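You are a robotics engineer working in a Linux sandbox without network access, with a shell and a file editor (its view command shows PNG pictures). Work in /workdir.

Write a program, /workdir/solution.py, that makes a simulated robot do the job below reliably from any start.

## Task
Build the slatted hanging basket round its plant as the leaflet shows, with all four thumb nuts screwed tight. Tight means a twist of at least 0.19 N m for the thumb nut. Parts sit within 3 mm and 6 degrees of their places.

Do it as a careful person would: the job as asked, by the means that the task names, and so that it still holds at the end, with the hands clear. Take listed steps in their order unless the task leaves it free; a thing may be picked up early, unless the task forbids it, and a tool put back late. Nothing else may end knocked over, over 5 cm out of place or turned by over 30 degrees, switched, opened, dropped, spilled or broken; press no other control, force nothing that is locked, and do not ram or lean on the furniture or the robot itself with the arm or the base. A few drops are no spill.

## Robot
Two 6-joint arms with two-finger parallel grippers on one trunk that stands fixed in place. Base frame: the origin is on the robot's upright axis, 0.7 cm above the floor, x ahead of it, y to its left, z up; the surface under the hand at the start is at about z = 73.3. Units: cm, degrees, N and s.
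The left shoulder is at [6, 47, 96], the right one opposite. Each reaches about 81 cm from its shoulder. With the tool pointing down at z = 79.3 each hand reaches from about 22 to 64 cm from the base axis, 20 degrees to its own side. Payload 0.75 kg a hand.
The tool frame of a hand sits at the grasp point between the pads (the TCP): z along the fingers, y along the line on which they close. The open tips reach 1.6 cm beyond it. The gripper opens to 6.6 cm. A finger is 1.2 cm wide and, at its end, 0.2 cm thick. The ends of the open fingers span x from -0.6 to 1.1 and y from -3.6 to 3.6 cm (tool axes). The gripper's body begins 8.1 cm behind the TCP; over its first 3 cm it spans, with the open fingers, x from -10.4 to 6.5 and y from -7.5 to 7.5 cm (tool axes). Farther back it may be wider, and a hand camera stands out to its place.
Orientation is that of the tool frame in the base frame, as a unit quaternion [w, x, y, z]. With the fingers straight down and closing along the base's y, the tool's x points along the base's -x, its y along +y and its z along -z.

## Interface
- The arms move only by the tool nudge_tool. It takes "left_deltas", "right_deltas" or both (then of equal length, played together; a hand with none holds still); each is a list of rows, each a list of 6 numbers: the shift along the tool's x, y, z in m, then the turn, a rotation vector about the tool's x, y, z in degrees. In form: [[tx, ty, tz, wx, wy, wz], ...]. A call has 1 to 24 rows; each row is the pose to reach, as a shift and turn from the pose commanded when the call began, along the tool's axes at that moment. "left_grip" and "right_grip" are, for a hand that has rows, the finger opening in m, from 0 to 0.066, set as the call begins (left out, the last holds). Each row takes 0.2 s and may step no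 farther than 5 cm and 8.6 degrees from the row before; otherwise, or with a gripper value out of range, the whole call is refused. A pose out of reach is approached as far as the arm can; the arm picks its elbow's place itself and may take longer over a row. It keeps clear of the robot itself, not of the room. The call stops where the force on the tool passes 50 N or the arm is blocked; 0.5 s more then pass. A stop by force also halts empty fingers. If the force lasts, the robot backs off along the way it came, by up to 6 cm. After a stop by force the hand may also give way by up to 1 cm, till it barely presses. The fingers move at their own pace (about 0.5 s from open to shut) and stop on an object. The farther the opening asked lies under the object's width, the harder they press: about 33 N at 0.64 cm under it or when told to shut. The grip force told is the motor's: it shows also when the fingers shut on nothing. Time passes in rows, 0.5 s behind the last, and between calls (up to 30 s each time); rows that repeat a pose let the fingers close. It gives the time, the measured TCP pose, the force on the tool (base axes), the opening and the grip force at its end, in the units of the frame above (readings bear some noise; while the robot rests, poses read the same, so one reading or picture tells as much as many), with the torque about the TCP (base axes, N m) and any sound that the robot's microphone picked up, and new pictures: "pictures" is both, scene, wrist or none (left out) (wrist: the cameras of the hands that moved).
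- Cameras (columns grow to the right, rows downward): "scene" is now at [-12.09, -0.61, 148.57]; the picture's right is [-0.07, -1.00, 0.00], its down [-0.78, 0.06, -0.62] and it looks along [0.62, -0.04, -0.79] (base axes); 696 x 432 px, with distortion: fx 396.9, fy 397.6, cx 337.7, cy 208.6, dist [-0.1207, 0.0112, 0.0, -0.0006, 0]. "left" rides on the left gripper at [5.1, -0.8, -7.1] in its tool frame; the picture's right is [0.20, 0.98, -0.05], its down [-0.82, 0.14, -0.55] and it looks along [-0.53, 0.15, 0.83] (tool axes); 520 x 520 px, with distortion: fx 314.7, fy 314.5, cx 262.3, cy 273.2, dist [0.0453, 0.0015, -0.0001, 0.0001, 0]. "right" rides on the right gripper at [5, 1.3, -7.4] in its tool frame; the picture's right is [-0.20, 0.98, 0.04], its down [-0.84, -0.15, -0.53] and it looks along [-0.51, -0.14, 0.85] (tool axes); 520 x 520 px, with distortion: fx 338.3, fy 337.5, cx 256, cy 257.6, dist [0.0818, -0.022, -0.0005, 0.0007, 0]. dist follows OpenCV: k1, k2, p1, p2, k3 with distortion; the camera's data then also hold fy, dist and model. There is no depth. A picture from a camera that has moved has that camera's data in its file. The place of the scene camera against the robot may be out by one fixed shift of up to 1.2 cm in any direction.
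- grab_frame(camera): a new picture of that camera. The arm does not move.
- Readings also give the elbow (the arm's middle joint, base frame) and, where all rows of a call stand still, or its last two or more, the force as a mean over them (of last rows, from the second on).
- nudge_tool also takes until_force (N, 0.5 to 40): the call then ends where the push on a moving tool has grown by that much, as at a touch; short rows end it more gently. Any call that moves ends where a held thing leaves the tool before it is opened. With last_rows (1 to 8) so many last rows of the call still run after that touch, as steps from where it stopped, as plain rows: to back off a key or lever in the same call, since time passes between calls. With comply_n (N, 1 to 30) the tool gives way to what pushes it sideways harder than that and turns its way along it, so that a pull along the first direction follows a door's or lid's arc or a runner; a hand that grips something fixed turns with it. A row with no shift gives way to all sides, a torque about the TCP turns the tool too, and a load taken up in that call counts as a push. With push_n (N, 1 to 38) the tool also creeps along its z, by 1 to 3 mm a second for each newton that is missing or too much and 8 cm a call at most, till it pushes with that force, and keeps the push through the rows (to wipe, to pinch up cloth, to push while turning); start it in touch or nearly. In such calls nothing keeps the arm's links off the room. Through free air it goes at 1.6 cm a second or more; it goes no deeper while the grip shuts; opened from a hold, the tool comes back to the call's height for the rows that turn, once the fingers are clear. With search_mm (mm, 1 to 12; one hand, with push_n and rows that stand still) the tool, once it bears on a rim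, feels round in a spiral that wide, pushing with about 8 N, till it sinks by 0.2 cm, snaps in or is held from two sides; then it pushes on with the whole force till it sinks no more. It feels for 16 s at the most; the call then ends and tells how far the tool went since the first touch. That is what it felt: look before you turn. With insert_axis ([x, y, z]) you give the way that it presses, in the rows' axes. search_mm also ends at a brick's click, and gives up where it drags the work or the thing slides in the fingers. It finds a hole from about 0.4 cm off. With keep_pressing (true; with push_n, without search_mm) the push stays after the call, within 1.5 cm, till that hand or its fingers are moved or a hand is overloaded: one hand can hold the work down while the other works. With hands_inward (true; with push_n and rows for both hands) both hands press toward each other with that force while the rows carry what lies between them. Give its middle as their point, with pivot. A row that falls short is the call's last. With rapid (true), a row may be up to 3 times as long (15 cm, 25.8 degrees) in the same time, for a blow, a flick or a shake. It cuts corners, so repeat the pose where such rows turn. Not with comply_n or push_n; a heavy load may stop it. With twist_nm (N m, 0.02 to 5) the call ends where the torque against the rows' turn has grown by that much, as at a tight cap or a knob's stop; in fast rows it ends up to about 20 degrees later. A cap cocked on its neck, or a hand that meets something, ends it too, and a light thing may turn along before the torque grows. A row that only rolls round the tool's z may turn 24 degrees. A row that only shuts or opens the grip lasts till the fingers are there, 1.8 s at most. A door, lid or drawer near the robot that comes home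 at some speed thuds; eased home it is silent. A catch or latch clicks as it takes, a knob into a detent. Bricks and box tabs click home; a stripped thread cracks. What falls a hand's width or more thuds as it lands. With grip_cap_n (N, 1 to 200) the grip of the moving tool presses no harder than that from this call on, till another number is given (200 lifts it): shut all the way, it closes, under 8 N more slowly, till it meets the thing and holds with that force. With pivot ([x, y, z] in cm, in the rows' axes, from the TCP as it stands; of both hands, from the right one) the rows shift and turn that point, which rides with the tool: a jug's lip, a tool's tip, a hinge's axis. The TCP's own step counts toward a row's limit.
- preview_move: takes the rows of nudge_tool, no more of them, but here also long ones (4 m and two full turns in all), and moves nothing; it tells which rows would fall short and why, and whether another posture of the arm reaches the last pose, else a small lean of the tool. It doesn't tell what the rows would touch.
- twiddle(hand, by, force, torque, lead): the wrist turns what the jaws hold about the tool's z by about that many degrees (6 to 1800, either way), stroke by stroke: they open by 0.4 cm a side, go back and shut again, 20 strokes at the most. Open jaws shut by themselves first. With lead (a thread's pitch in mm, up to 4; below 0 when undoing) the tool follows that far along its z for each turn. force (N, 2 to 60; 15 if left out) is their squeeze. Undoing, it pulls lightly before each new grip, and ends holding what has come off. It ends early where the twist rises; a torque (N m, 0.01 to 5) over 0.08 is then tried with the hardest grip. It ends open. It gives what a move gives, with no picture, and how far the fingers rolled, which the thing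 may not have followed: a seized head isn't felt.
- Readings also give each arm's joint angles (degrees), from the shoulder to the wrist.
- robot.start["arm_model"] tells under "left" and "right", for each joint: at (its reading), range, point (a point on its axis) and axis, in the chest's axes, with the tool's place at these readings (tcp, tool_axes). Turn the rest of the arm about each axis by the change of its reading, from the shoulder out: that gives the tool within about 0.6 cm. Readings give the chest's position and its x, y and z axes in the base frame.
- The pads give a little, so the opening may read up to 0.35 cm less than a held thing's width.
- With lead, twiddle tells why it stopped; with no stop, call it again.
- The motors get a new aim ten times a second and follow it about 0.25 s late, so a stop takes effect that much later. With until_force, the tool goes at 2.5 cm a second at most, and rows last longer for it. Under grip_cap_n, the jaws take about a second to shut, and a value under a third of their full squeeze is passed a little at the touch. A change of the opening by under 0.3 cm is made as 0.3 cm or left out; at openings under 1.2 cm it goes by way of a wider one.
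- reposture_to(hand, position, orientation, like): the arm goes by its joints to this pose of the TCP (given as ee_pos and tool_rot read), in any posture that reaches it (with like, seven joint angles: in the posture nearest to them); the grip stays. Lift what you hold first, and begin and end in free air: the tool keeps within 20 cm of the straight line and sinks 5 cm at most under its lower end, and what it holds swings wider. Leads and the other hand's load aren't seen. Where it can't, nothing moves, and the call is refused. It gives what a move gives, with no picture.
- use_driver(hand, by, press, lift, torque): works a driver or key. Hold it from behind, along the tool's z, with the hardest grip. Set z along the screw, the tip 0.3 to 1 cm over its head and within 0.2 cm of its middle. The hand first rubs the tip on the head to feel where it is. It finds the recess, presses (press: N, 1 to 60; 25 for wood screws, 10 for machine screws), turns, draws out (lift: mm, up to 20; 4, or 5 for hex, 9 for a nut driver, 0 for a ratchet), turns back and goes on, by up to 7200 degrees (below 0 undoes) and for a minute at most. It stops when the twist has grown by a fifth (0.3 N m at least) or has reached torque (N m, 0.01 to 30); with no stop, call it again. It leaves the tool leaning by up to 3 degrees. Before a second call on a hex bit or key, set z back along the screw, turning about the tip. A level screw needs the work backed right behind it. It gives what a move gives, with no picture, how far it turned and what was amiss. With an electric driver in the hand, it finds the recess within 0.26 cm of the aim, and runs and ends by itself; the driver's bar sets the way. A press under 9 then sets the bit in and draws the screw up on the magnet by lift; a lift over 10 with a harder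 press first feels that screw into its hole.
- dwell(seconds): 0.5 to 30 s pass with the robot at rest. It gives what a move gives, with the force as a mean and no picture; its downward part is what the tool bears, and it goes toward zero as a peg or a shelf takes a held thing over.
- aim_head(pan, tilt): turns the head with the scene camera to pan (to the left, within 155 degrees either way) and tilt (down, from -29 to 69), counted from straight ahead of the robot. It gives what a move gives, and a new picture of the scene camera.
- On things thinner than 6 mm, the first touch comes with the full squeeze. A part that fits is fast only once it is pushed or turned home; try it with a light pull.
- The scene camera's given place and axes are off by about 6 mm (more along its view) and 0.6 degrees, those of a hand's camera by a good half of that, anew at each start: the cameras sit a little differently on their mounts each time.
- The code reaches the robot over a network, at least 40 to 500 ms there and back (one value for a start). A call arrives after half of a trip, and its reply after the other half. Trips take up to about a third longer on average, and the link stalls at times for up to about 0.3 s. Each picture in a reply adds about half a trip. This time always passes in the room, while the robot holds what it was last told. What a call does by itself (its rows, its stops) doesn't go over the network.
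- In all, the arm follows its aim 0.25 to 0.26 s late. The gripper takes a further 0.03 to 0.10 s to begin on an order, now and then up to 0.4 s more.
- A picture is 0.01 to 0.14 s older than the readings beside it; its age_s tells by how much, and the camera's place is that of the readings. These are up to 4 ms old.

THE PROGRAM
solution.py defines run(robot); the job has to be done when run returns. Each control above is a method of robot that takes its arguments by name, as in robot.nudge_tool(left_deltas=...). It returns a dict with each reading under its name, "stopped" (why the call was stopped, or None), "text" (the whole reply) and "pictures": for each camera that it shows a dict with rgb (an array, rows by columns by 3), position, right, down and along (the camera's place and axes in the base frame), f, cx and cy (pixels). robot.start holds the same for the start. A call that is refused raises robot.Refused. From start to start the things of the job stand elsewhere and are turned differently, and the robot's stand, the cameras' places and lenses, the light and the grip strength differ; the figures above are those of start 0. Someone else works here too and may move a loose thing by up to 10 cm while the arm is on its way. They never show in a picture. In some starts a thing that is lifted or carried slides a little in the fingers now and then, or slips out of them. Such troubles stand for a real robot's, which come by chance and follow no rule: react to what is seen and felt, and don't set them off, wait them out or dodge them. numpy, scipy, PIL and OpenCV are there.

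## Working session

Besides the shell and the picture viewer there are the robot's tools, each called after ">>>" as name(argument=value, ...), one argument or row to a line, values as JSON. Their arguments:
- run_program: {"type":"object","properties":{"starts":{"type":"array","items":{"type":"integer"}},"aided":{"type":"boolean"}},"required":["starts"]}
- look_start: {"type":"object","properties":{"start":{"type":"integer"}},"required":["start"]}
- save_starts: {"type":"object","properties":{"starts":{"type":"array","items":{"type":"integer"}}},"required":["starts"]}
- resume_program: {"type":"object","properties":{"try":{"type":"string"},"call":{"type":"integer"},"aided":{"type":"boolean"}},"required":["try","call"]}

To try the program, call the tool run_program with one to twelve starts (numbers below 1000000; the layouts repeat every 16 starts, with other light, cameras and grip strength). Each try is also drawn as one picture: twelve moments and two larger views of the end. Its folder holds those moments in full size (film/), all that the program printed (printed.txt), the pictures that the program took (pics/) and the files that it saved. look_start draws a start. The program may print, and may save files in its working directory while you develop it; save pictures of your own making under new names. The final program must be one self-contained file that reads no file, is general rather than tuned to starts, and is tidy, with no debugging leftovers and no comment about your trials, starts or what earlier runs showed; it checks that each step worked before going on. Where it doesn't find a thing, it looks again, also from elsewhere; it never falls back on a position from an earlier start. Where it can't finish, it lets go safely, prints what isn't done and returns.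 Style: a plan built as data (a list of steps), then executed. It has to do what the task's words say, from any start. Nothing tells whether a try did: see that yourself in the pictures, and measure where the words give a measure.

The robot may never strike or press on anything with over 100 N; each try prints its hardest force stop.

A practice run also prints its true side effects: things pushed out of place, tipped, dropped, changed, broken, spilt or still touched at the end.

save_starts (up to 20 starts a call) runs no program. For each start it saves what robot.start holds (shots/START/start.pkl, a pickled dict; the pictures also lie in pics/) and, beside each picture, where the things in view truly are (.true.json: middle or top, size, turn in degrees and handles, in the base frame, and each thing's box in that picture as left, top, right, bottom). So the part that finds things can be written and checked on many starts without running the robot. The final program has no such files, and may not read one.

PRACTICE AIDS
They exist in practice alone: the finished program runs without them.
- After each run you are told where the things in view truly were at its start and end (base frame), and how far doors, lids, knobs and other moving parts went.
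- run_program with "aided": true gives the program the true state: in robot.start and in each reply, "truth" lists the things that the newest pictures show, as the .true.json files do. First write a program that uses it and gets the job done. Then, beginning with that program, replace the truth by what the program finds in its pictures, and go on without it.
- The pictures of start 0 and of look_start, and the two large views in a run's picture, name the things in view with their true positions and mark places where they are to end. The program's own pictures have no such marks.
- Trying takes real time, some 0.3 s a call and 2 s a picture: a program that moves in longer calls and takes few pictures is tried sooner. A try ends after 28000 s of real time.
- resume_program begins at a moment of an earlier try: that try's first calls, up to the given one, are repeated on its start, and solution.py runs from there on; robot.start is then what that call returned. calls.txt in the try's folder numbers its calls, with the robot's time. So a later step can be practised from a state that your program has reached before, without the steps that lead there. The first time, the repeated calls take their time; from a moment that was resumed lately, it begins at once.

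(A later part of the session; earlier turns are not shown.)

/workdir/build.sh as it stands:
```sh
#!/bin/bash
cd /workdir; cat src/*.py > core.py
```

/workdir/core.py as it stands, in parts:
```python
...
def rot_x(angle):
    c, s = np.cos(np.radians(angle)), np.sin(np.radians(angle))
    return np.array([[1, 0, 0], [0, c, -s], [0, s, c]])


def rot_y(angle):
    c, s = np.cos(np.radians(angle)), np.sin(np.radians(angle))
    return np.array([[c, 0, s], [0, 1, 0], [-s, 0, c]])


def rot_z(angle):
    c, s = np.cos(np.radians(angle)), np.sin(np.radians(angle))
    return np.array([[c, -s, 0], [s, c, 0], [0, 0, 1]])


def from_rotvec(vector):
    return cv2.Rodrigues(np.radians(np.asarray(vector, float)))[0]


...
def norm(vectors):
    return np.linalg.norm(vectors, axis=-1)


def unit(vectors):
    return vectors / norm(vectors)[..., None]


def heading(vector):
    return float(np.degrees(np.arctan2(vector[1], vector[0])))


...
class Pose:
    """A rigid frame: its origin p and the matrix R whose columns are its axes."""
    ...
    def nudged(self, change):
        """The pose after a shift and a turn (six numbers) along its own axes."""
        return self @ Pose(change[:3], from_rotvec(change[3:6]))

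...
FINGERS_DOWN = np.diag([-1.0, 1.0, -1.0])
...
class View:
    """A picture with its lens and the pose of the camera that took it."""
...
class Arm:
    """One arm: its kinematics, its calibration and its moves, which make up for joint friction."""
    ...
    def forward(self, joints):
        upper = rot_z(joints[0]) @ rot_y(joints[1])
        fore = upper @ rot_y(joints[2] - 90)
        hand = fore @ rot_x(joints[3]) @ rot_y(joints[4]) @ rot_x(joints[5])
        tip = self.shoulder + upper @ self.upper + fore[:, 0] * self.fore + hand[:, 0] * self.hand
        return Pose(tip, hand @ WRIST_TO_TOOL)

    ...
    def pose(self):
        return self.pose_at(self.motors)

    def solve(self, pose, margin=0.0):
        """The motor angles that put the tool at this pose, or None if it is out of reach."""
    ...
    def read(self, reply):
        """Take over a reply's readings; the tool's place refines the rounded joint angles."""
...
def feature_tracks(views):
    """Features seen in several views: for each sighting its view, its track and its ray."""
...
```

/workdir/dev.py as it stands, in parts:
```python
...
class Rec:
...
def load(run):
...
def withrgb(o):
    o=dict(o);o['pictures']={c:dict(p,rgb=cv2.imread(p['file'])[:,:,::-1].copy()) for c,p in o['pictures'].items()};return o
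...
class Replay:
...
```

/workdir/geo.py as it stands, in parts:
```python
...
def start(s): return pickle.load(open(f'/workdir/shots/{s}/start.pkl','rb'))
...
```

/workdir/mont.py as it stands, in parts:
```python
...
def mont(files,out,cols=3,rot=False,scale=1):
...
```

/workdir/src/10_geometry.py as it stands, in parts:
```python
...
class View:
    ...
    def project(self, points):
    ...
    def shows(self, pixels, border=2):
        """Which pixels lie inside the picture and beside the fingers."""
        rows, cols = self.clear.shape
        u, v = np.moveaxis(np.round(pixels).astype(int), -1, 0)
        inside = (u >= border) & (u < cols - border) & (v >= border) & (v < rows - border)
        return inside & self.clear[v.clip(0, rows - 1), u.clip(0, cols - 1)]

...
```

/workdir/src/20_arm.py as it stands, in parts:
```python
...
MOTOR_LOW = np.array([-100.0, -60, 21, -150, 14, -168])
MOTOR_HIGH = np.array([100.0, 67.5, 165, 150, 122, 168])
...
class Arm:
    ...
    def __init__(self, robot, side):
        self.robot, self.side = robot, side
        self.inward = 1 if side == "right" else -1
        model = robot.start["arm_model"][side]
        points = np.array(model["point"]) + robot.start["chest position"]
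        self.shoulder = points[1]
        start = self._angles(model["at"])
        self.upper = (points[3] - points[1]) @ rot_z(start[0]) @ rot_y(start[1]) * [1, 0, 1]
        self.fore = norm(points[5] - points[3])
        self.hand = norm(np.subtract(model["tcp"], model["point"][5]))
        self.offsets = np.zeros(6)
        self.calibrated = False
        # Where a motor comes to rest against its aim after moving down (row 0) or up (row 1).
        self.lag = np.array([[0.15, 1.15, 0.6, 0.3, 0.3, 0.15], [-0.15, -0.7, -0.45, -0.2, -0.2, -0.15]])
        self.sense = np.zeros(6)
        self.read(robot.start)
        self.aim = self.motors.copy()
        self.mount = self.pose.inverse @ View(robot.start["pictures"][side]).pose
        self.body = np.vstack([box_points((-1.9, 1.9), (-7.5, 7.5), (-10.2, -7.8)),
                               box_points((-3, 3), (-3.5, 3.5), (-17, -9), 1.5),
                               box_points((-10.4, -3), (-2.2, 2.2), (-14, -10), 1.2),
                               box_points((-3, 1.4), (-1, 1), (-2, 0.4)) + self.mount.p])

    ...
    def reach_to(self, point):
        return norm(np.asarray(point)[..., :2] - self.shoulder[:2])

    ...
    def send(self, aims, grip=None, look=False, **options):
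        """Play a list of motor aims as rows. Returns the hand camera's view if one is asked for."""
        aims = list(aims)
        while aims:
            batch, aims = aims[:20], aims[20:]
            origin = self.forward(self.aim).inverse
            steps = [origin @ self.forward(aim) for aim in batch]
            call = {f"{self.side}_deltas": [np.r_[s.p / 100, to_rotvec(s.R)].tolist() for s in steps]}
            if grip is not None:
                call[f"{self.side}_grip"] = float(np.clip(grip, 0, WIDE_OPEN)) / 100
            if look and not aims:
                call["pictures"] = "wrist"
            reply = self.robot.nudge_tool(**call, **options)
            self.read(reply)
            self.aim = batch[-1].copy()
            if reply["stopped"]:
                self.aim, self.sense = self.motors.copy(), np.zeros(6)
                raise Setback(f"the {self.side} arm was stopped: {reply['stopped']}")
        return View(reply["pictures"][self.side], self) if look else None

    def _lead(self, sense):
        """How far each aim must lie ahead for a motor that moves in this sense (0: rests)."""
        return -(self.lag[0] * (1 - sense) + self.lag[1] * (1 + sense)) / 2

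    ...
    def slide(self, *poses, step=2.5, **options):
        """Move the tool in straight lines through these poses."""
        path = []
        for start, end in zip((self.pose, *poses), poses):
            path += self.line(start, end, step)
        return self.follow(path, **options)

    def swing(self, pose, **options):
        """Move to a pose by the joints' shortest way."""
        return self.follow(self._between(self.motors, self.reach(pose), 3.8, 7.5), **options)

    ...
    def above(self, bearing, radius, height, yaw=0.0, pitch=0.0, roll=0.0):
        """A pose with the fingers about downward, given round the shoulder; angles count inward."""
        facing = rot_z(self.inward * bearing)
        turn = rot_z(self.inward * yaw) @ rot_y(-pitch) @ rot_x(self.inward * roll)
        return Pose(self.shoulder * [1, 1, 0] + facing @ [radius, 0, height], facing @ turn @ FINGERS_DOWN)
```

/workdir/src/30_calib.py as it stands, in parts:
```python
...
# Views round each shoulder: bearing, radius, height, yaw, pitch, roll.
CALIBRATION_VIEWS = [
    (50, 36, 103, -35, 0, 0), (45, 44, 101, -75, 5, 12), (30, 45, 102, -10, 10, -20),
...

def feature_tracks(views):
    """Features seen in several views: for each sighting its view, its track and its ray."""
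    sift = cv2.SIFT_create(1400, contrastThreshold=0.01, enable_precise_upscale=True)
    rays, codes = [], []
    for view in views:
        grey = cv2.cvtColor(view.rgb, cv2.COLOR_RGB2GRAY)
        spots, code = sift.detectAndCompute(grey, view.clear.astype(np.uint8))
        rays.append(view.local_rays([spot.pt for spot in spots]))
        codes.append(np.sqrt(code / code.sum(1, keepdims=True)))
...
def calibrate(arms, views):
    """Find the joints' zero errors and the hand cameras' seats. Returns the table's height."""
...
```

View /workdir/tmp/m.jpg

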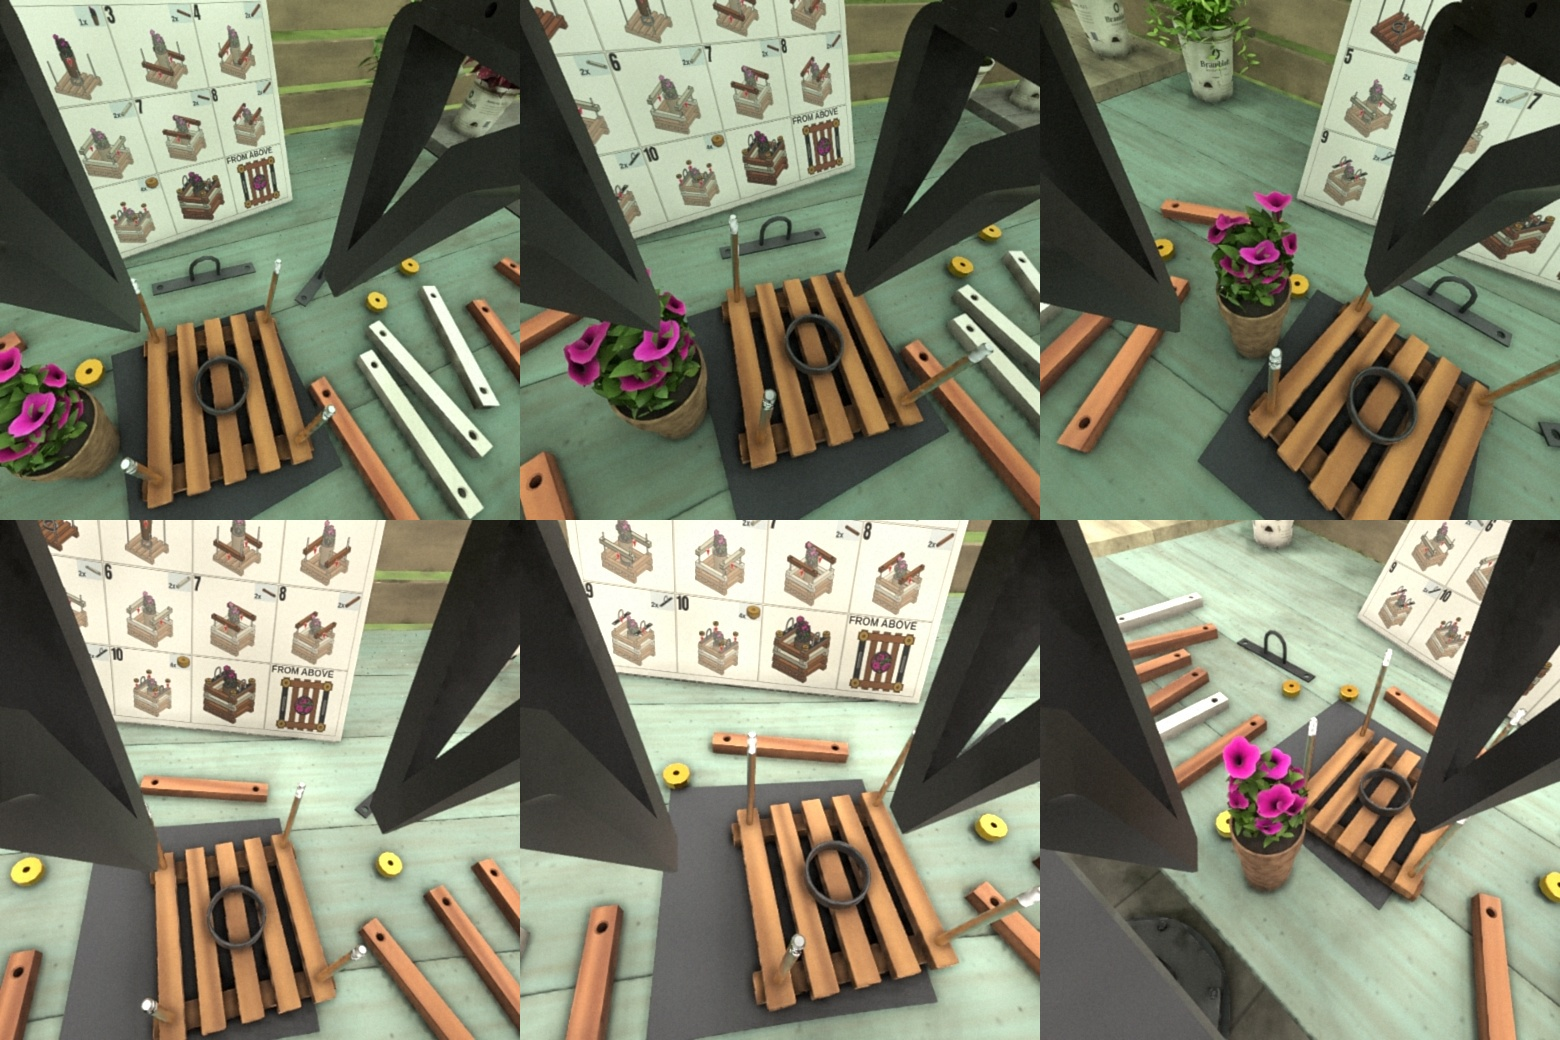

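```bash
cd /workdir; cat > fit2.py <<'EOF'
from core import *; import dev, pickle, os, sys
def getviews(run):
    rp=dev.Replay(run);arms={s:Arm(rp,s) for s in('left','right')};views=[]
    for n,k,o in rp.L[1:]:
        for c in o['pictures']:
            if c!='scene': arms[c].read(o);views.append(View(dev.withrgb(o)['pictures'][c],arms[c]))
    return rp,arms,views
def grav(q):
    A=rot_z(q[0])@rot_y(q[1]); B=A@rot_y(q[2]-90); B2=B@rot_x(q[3]); Cc=B2@rot_y(q[4])@rot_x(q[5])
    e=A@[6,0,30];w=e+B[:,0]*30;t=w+Cc[:,0]*9+Cc[:,2]*1
    ms=[(.8,e*.7),(.75,e+B[:,0]*18),(.8,t)]
    def tq(o,ax,ms): return sum(np.cross(x-o,[0,0,-9.8*m])@ax for m,x in ms)/100
    return np.array([0,tq(0*e,A[:,1],ms),tq(e,A[:,1],ms[1:]),tq(w,B[:,0],ms[2:]),tq(w,B2[:,1],ms[2:]),tq(w,Cc[:,0],ms[2:])])
SP=dict(off=[.5,.6,.8,3,3,3],mount=[.3,.3,.3,.25,.25,.25],comp=[1e-6,.2,.3,1,1,1e-6],base=[.5,.5,.5],tilt=[.5,.5],link=[.3,.3],f=[1],pp=[.5,.5],gain=[1]*6,k1=[.02])
def fit(arms,views,TR,use,sel=None):
    seen_in,track,rays=TR
    if sel is not None:
        k=np.isin(seen_in,sel);k&=np.bincount(track[k],minlength=track.max()+1)[track]>=2
        seen_in,track,rays=seen_in[k],np.unique(track[k],return_inverse=True)[1],rays[k]
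    gather = coo_matrix((np.ones(len(track)), (track, np.arange(len(track))))).tocsr()
    spread=np.tile(np.concatenate([SP[k] for k in use]),2);G=[grav(v.motors) for v in views]
    isr=np.array([v.side=='right' for v in views])[seen_in]*1
    def unp(x):
        out={}
        for s,x in zip(arms,x.reshape(2,-1)):
            P={k:np.zeros(len(v)) for k,v in SP.items()};j=0
            for k in use:P[k]=x[j:j+len(SP[k])];j+=len(SP[k])
            out[s]=P
        return out
    def triangulate(errors, weights):
        E=unp(errors);poses=[]
        for v,g in zip(views,G):
            P=E[v.side];a=arms[v.side];u,f=a.upper,a.fore
            a.upper=u*(1+P['link'][0]/30);a.fore=f+P['link'][1]
            T=a.forward(v.motors+P['off']+P['comp']*g+P['gain']*(v.motors-[0,10,90,0,80,0])/100)@a.mount.nudged(P['mount']);a.upper,a.fore=u,f
            poses.append(Pose(a.shoulder+P['base'],from_rotvec([*P['tilt'],0]))@Pose(-a.shoulder)@T)
        r=rays/rays[:,2:];pp=np.array([[*E[s]['f'],*E[s]['pp'],*E[s]['k1']] for s in arms])[isr]
        r[:,:2]=r[:,:2]*(1+pp[:,:1]/100+pp[:,3:]*(r[:,:2]**2).sum(1)[:,None])+pp[:,1:3]/100;r=unit(r)
        origins = np.array([pose.p for pose in poses])[seen_in]
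        along = np.einsum("nij,nj->ni", np.array([pose.R for pose in poses])[seen_in], r)
        across = (np.eye(3) * 1.000001 - along[:, :, None] * along[:, None]) * weights[:, None, None] ** 2
        points = np.linalg.solve((gather @ across.reshape(-1, 9)).reshape(-1, 3, 3),(gather @ np.einsum("nij,nj->ni", across, origins))[..., None])[..., 0]
        sight = points[track] - origins
        return points, (unit(sight) - along) * views[0].f, norm(sight)
    errors, trust, distance = np.zeros(len(spread)), np.ones(len(track)), np.full(len(track), 40.0)
    for blur in (30, 15, 8, 4, 2, 1, 1, 0.6, 0.6, 0.6, 0.6, 0.6):
        points, miss, distance = triangulate(errors, trust / distance)
        trust = (distance > 12) / (1 + (norm(miss) / blur / 2) ** 2) + 1e-4
        sound = (gather @ (trust > 0.6) >= 3) & (np.abs(points[:, 2] - 74) < 4) & (np.abs(points[:, 1]) < 75)
        heights = points[sound, 2]
        table = heights[np.exp(-((heights[:, None] - heights) / 0.2) ** 2).sum(1).argmax()]
        level = sound * (blur <= 1) * 3 / (1 + ((points[:, 2] - table) / 0.2) ** 2) + 1e-9
        def residuals(trial):
            places, off, _ = triangulate(trial, trust / distance)
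            uneven = places[:, 2] - np.average(places[:, 2], weights=level ** 2)
            return np.r_[(off * trust[:, None]).ravel(), uneven * level, trial / spread*PW]
        now = residuals(errors)
        slope = np.array([residuals(errors + step) - now for step in np.eye(len(errors)) * 1e-3]).T * 1e3
        errors -= np.linalg.solve(slope.T @ slope, slope.T @ now)
    table = np.average(triangulate(errors, trust / distance)[0][:, 2], weights=level ** 2)
    print(use[2:],'cost %.1f'%(np.log1p((norm(miss)/.6)**2).sum()),len(miss),'table %.2f'%table,(level>2).sum())
    for s,P in unp(errors).items(): print('   ',*[P[k] for k in use])
PW=.4
if __name__=='__main__':
  for s in (5,1):
    rp,arms,views=getviews(f'runs/007_start{s}');TR=feature_tracks(views);print(np.bincount(TR[0]))
    for ex in ([],['comp'],['base'],['tilt'],['link'],['f','pp','k1'],['gain']): fit(arms,views,TR,['off','mount']+ex)
EOF
time python3 fit2.py | sed 's/  */ /g'
```

```text
[134 118 138 260 221 131 174 113 128 189 143 163 432 351 405 270 241 481 215 249 125 185 146 154 545 349 442 463 325 174 258 324 318 290 320 318 207 117 156]
[] cost 14253.6 9772 table 73.82 114
 [ 0.98 -0.57 0.06 -2.73 0.82 0.85] [ 0.31 0.24 -0.03 -0.11 0.02 -0. ]
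 [ 1.36 -0.17 -0.46 -4.33 1.6 1.4 ] [ 0.45 0.54 -0.69 -0.07 -0.09 0.11]
['comp'] cost 14229.9 9772 table 73.97 100
 [ 0.99 -0.37 0.06 -2.75 0.82 0.87] [ 0.31 0.39 -0.24 -0.07 0.03 0.01] [ 0. -0.01 -0.03 -0.38 -0.42 0. ]
 [ 1.3 -0.23 -0.42 -4.34 1.66 1.44] [ 0.44 0.52 -0.71 -0.11 -0.06 0.08] [ 0. -0. -0.02 0.03 -0.08 -0. ]
['base'] cost 14240.8 9772 table 73.73 104
 [ 0.3 -0.34 0.07 -2.73 0.7 0.85] [ 0.31 0.3 -0.01 0. 0.02 0. ] [ 0.54 -0.09 0.19]
 [ 0.57 -0.26 -0.45 -4.34 1.63 1.48] [ 0.43 0.52 -0.7 -0.1 -0.03 0.05] [-0.65 0.09 -0.29]
['tilt'] cost 14325.2 9772 table 74.66 58
 [ 0.71 -0.29 0.01 -2.72 0.76 0.82] [ 0.32 0.32 -0.02 -0. -0. 0.01] [ 0.87 -0.49]
 [ 1.07 -0.37 -0.4 -4.35 1.61 1.16] [ 0.46 0.49 -0.68 -0.11 -0.22 0.31] [1.06 1.33]
['link'] cost 14328.7 9772 table 73.79 112
 [ 1.1 -0.54 0.06 -2.73 0.8 0.85] [ 0.31 0.24 -0.02 -0.1 0.02 -0. ] [ 0.02 -0. ]
 [ 1.39 -0.14 -0.47 -4.33 1.61 1.56] [ 0.44 0.51 -0.67 -0.07 0.02 -0.02] [0.09 0.09]
['f', 'pp', 'k1'] cost 14323.7 9772 table 73.77 113
 [ 0.96 -0.53 0.02 -2.73 0.83 0.83] [ 0.27 0.22 -0.03 -0.02 -0.07 0.01] [-0.07] [0.23 0.19] [0.]
 [ 1.32 -0.02 -0.54 -4.33 1.63 1.6 ] [ 0.41 0.57 -0.9 -0.18 -0.03 -0.05] [-0.42] [ 0.17 -0.21] [-0.]
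['gain'] cost 14180.8 9772 table 74.00 100
 [ 1.06 -0.45 0.03 -2.75 0.77 0.88] [ 0.3 0.37 -0.23 -0.13 0.05 0.02] [-0.06 -0.07 -0.02 0.39 0.45 0.02]
 [ 1.48 -0.03 -0.7 -4.34 1.63 1.71] [ 0.41 0.52 -0.74 -0.15 0.12 -0.15] [-0.14 -0.02 0.16 0.08 0.21 0.04]
[ 69 135 90 174 155 117 115 101 122 129 115 121 372 248 335 212 219 372 176 142 88 106 92 81 374 330 327 360 211 167 211 233 256 204 299 291 274 117 138]
[] cost 10233.5 7678 table 73.63 70
 [-0.19 0.64 -0.56 0.73 0.6 -2.94] [-0.19 0.03 0.57 -0.32 -0.39 -0.31]
 [-0.41 0.02 0.41 0.87 -0.4 2.07] [-0.1 0.07 -0.61 0.13 0.21 0.17]
['comp'] cost 10235.4 7678 table 73.62 68
 [-0.13 0.67 0.61 0.72 0.64 -2.92] [-0.17 0.02 0.56 -0.36 -0.41 -0.33] [ 0. -0. -0.32 0.08 0.28 0. ]
 [-0.38 0.11 1.12 0.86 -0.41 2.07] [-0.11 0.06 -0.62 0.13 0.22 0.18] [ 0. -0.01 -0.22 -0.02 0.35 -0. ]
['base'] cost 10212.4 7678 table 73.62 70
 [ 0.09 0.69 -0.56 0.73 0.6 -2.94] [-0.19 0.04 0.57 -0.31 -0.39 -0.31] [-0.13 -0.14 0.01]
 [-0.32 0.03 0.4 0.86 -0.4 2.07] [-0.1 0.08 -0.62 0.14 0.21 0.17] [ 0.13 0.14 -0.01]
['tilt'] cost 10206.6 7678 table 75.30 32
 [-0.04 0.77 -0.61 0.73 0.62 -2.95] [-0.2 0.06 0.57 -0.29 -0.38 -0.3 ] [-1.04 0.76]
 [-0.36 0.03 0.4 0.87 -0.41 2.06] [-0.1 0.08 -0.61 0.14 0.21 0.17] [-0.9 -0.46]
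['link'] cost 10233.9 7678 table 73.55 70
 [-0.05 0.74 -0.58 0.72 0.56 -2.95] [-0.2 0. 0.6 -0.31 -0.38 -0.3 ] [0.1 0.02]
 [-0.45 0.02 0.41 0.87 -0.4 2.07] [-0.1 0.04 -0.6 0.14 0.21 0.18] [0.07 0.12]
['f', 'pp', 'k1'] cost 10268.7 7678 table 73.66 67
 [-0.2 0.63 -0.59 0.73 0.64 -2.93] [-0.21 0.03 0.62 -0.28 -0.39 -0.31] [0.07] [0.06 0.11] [0.]
 [-0.44 0.01 0.41 0.87 -0.4 2.1 ] [-0.12 0.05 -0.65 0.14 0.18 0.15] [-0.1] [0.15 0.07] [-0.]
['gain'] cost 10255.2 7678 table 73.60 71
 [-0.12 0.8 -0.69 0.72 0.62 -2.91] [-0.18 0.03 0.54 -0.35 -0.4 -0.31] [-0.04 0.06 0.15 -0.02 0.15 0.02]
 [-0.41 0.11 0.31 0.86 -0.4 2.08] [-0.1 0.08 -0.63 0.13 0.21 0.17] [ 0.01 -0.04 0.05 0.11 -0.03 -0.04]
real	0m46.981s
user	1m22.799s
sys	0m0.379s
```

```bash
cd /workdir; cat > tmp/g.py <<'EOF'
import sys; sys.path.insert(0,'/workdir')
import pickle;from mont import *; from core import *; import dev
ims=[]
for s in (0,1,5):
    arms,z,out,T=pickle.load(open(f'runs/007_start{s}/out.pkl','rb'))
    sc=T[0]['size'][0]/15
    B=Pose([*T[0]['centre'][:2],z+.2],rot_z(T[0]['yaw']))
    c=[]
    for v in out['basket']:
        for a,b in itertools.product((-1,1),repeat=2):
            X=B(np.array([a*6.3,b*6.3,13.2])*sc);px=v.project(X)
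            if v.shows(px,25): c.append((norm(X-v.pose.p),px,v))
    c.sort(key=lambda x:x[0])
    for i in (0,1,2,4,6,8,10):
        d,px,v=c[min(i,len(c)-1)];w=int(v.f*2.6/d)
        ims.append(cv2.resize(cv2.getRectSubPix(v.rgb[:,:,::-1].copy(),(w,w),tuple(px)),(220,220),interpolation=cv2.INTER_CUBIC))
mont(ims,'tmp/m.jpg',7,True)
EOF
python3 tmp/g.py
```

```text
(no output)
```

View /workdir/tmp/m.jpg

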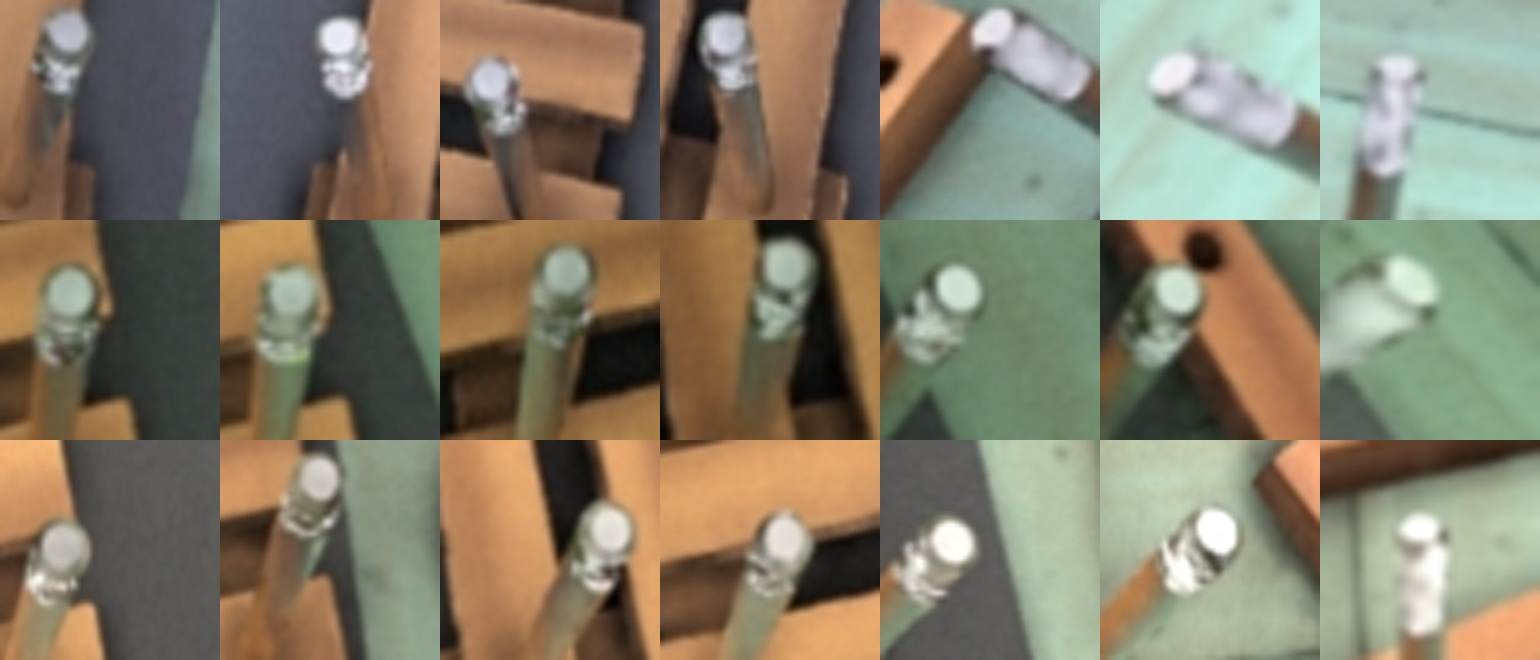

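```bash
cd /workdir; cat > tmp/col.py <<'EOF'
import sys; sys.path.insert(0,'/workdir')
from core import *; import geo, json, dev
# colour statistics of the parts in the scene and wrist start pictures
for s in list(range(32))[::2]+[11,13,27,29]:
    d=geo.start(s)
    for cam in ('scene','right'):
        rgb=d['pictures'][cam]['rgb'].astype(float);T=json.load(open(f'/workdir/shots/{s}/pics/000_{cam}.true.json'))['things']
        def px(n): 
            l=[rgb[max(t['box'][1],0):t['box'][3],max(t['box'][0],0):t['box'][2]].reshape(-1,3) for t in T if t['name'].startswith(n)]
            return np.vstack(l) if l else np.zeros((1,3))
        def top(p,k,q): return np.median(p[k>=np.percentile(k,q)],0).astype(int)
        b=px('brown');w=px('white');h=px('hanger');p=px('pott');a=np.vstack([b,w])
        print(s,cam[0],'tab',top(a,a[:,1]-a[:,0],55),'br',top(b,b[:,0]-b[:,2],85),'wh',top(w,w[:,2]+w[:,0],85),'st',top(h,-h[:,1],88),'fl',top(p,p[:,2]-p[:,1],93))
EOF
python3 tmp/col.py | sed 's/  */ /g; s/\[ /[/g'
```

```text
0 s tab [158 196 180] br [231 186 128] wh [255 255 255] st [68 79 79] fl [187 60 152]Traceback (most recent call last):
  File "/workdir/tmp/col.py", line 12, in <module>
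    b=px('brown');w=px('white');h=px('hanger');p=px('pott');a=np.vstack([b,w])
  File "/workdir/tmp/col.py", line 9, in px
    l=[rgb[max(t['box'][1],0):t['box'][3],max(t['box'][0],0):t['box'][2]].reshape(-1,3) for t in T if t['name'].startswith(n)]
               ~^^^^^^^
KeyError: 'box'
```

```bash
cd /workdir; sed -i "s/if t\['name'\].startswith(n)\]/if t['name'].startswith(n) and 'box' in t]/; s/list(range(32))\[::2\]+\[11,13,27,29\]/[0,2,4,7,8,9,11,12,13,17,19,21,22,24,26,28,30]/" tmp/col.py; python3 tmp/col.py | sed 's/  */ /g; s/\[ /[/g'
```

```text
0 s tab [158 196 180] br [231 186 128] wh [255 255 255] st [68 79 79] fl [187 60 152]
0 r tab [142 173 158] br [218 157 103] wh [255 255 255] st [0 0 0] fl [0 0 0]
2 s tab [153 168 140] br [254 197 124] wh [255 255 255] st [65 68 64] fl [239 65 157]
2 r tab [105 125 94] br [217 156 86] wh [255 255 233] st [44 51 40] fl [237 46 142]
4 s tab [142 163 138] br [187 143 98] wh [229 240 221] st [50 58 49] fl [163 67 106]
4 r tab [129 140 114] br [188 120 82] wh [223 213 191] st [59 58 53] fl [0 0 0]
7 s tab [143 150 135] br [192 127 90] wh [232 220 217] st [52 52 52] fl [195 44 148]
7 r tab [113 119 105] br [181 117 83] wh [217 200 193] st [42 39 37] fl [224 49 181]
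8 s tab [171 192 162] br [246 190 145] wh [255 255 255] st [74 81 73] fl [221 67 162]
8 r tab [148 173 147] br [218 169 118] wh [245 247 246] st [53 63 55] fl [215 62 158]
9 s tab [174 168 145] br [244 166 116] wh [255 237 237] st [53 45 42] fl [78 66 67]
9 r tab [142 153 111] br [233 161 86] wh [255 255 236] st [70 69 52] fl [158 53 99]
11 s tab [167 173 139] br [251 152 103] wh [255 255 240] st [75 72 61] fl [233 33 120]
11 r tab [133 148 127] br [221 146 100] wh [245 253 241] st [60 63 56] fl [0 0 0]
12 s tab [167 178 143] br [252 179 106] wh [255 255 253] st [82 66 62] fl [224 76 136]
12 r tab [157 170 141] br [233 165 114] wh [255 254 253] st [64 63 54] fl [0 0 0]
13 s tab [158 163 153] br [251 182 135] wh [255 252 247] st [64 62 63] fl [214 61 138]
13 r tab [116 131 120] br [235 151 107] wh [255 255 254] st [52 54 53] fl [235 45 172]
17 s tab [139 149 126] br [216 139 89] wh [244 238 233] st [48 46 43] fl [132 61 88]
17 r tab [127 140 117] br [223 145 81] wh [249 243 232] st [67 68 64] fl [214 69 138]
19 s tab [152 168 158] br [221 155 125] wh [236 232 243] st [75 78 80] fl [213 76 140]
19 r tab [129 134 116] br [209 134 91] wh [230 213 204] st [37 34 29] fl [224 69 122]
21 s tab [141 152 127] br [245 181 115] wh [255 254 249] st [73 80 68] fl [211 48 117]
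21 r tab [128 142 117] br [242 168 96] wh [255 253 255] st [51 52 45] fl [119 94 92]
22 s tab [172 199 162] br [218 159 119] wh [254 255 241] st [58 66 56] fl [167 70 117]
22 r tab [160 182 152] br [202 144 104] wh [248 251 235] st [72 75 71] fl [211 45 143]
24 s tab [130 141 125] br [239 175 128] wh [255 255 255] st [61 61 57] fl [200 50 116]
24 r tab [121 149 124] br [210 169 112] wh [242 252 251] st [60 70 61] fl [203 68 135]
26 s tab [141 152 138] br [225 161 126] wh [251 253 255] st [54 55 52] fl [213 50 153]
26 r tab [135 144 127] br [244 166 138] wh [255 254 254] st [73 74 72] fl [235 58 189]
28 s tab [152 171 141] br [229 167 91] wh [255 255 255] st [57 56 55] fl [197 53 120]
28 r tab [160 179 139] br [221 158 82] wh [255 255 239] st [36 36 29] fl [73 74 54]
30 s tab [146 159 141] br [217 162 123] wh [236 231 237] st [66 66 64] fl [213 65 121]
30 r tab [120 130 118] br [181 129 103] wh [225 217 222] st [64 62 63] fl [207 53 132]
```

```bash
cd /workdir; python3 - <<'EOF'
import re
p='src/20_arm.py';s=open(p).read()
s=s.replace('''                self.aim, self.sense = self.motors.copy(), np.zeros(6)
''','''                self.aim, self.anchored = self.motors.copy(), False
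''')
s=s.replace('''        self.aim = self.motors.copy()
        self.mount''','''        self.aim, self.anchored = self.motors.copy(), False
        self.mount''')
s=s.replace('''    def _lead(self, sense):''','''    def anchor(self):
        """In free air, give the arm an absolute aim, so that later rows start from a known pose."""
        if not self.anchored:
            motors = np.clip(self.motors, MOTOR_LOW, MOTOR_HIGH)
            pose = self.forward(motors)
            like = np.insert(motors * [self.inward, 1, 1, self.inward, 1, self.inward], 2, 0)
            quaternion = np.roll(Rotation.from_matrix(pose.R).as_quat(), 1)
            reply = self.robot.reposture_to(hand=self.side, position=pose.p.tolist(),
                                            orientation=quaternion.tolist(), like=like.tolist())
            self.read(reply)
            self.aim, self.anchored = motors, not reply["stopped"]

    def _lead(self, sense):''')
open(p,'w').write(s)
p='src/30_calib.py';s=open(p).read()
a=s.index('CALIBRATION_VIEWS');b=s.index('def feature_tracks')
s=s[:a]+'''SURVEY_VIEWS = [
    (-12, 40, 103, 20, -8, 0), (12, 42, 104, 65, 0, 12), (35, 42, 101, 35, -12, 0), (58, 40, 104, 10, -10, 0),
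    (55, 34, 103, -35, 0, 0), (45, 44, 101, -75, 5, 12), (28, 46, 103, -10, 5, -20), (15, 40, 102, -55, -5, -12),
    (40, 28, 106, 0, -10, 18), (20, 30, 101, 10, 8, -18), (5, 40, 101, 15, -18, 0), (0, 27, 104, -15, -5, 18),
    (-22, 36, 101, 50, 0, -15), (-28, 27, 104, 0, -8, 0)]


'''+s[b:]
open(p,'w').write(s)
EOF
./build.sh
cat > solution.py <<'EOF'
import sys; sys.path.insert(0,'/workdir')
from core import *
from dev import *
def run(robot):
    robot=Rec(robot);sys.stdout=open('log.txt','w',buffering=1)
    arms={s:Arm(robot,s) for s in('left','right')}
    for a in arms.values():
        a.slide(Pose([*a.pose.p[:2],max(a.pose.p[2],103)],a.pose.R));a.anchor()
        a.swing(a.above(*SURVEY_VIEWS[-1]))
    robot.aim_head(pan=5,tilt=52);robot.aim_head(pan=-28,tilt=52)
    views=[]
    for a in arms.values():
        for v in SURVEY_VIEWS: views.append(a.swing(a.above(*v),hold=2,look=True))
    t=time.time();z=calibrate(arms,views)
    T=robot.start['truth']
    print('table',z,min(x['foot_top_z'][0] for x in T[2:]),time.time()-t)
    for a in arms.values(): print(a.offsets,a.mount.p,*a.lag)
    b=np.array(T[0]['centre']);top=T[0]['foot_top_z'][1];s=T[0]['size'][0]/13.9
    a=min(arms.values(),key=lambda a:a.reach_to(b))
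    face=heading(b-a.shoulder)
    for k in (0,-55,55):
        for lean in range(0,60,8):
            P=Pose([*b[:2],top],rot_z(face)@rot_y(-lean)@rot_z(k))@Pose([-4,0,14],FINGERS_DOWN)
            if a.solve(P) is not None: a.swing(P,hold=2,look=True);break
EOF
```

```text
(no output)
```

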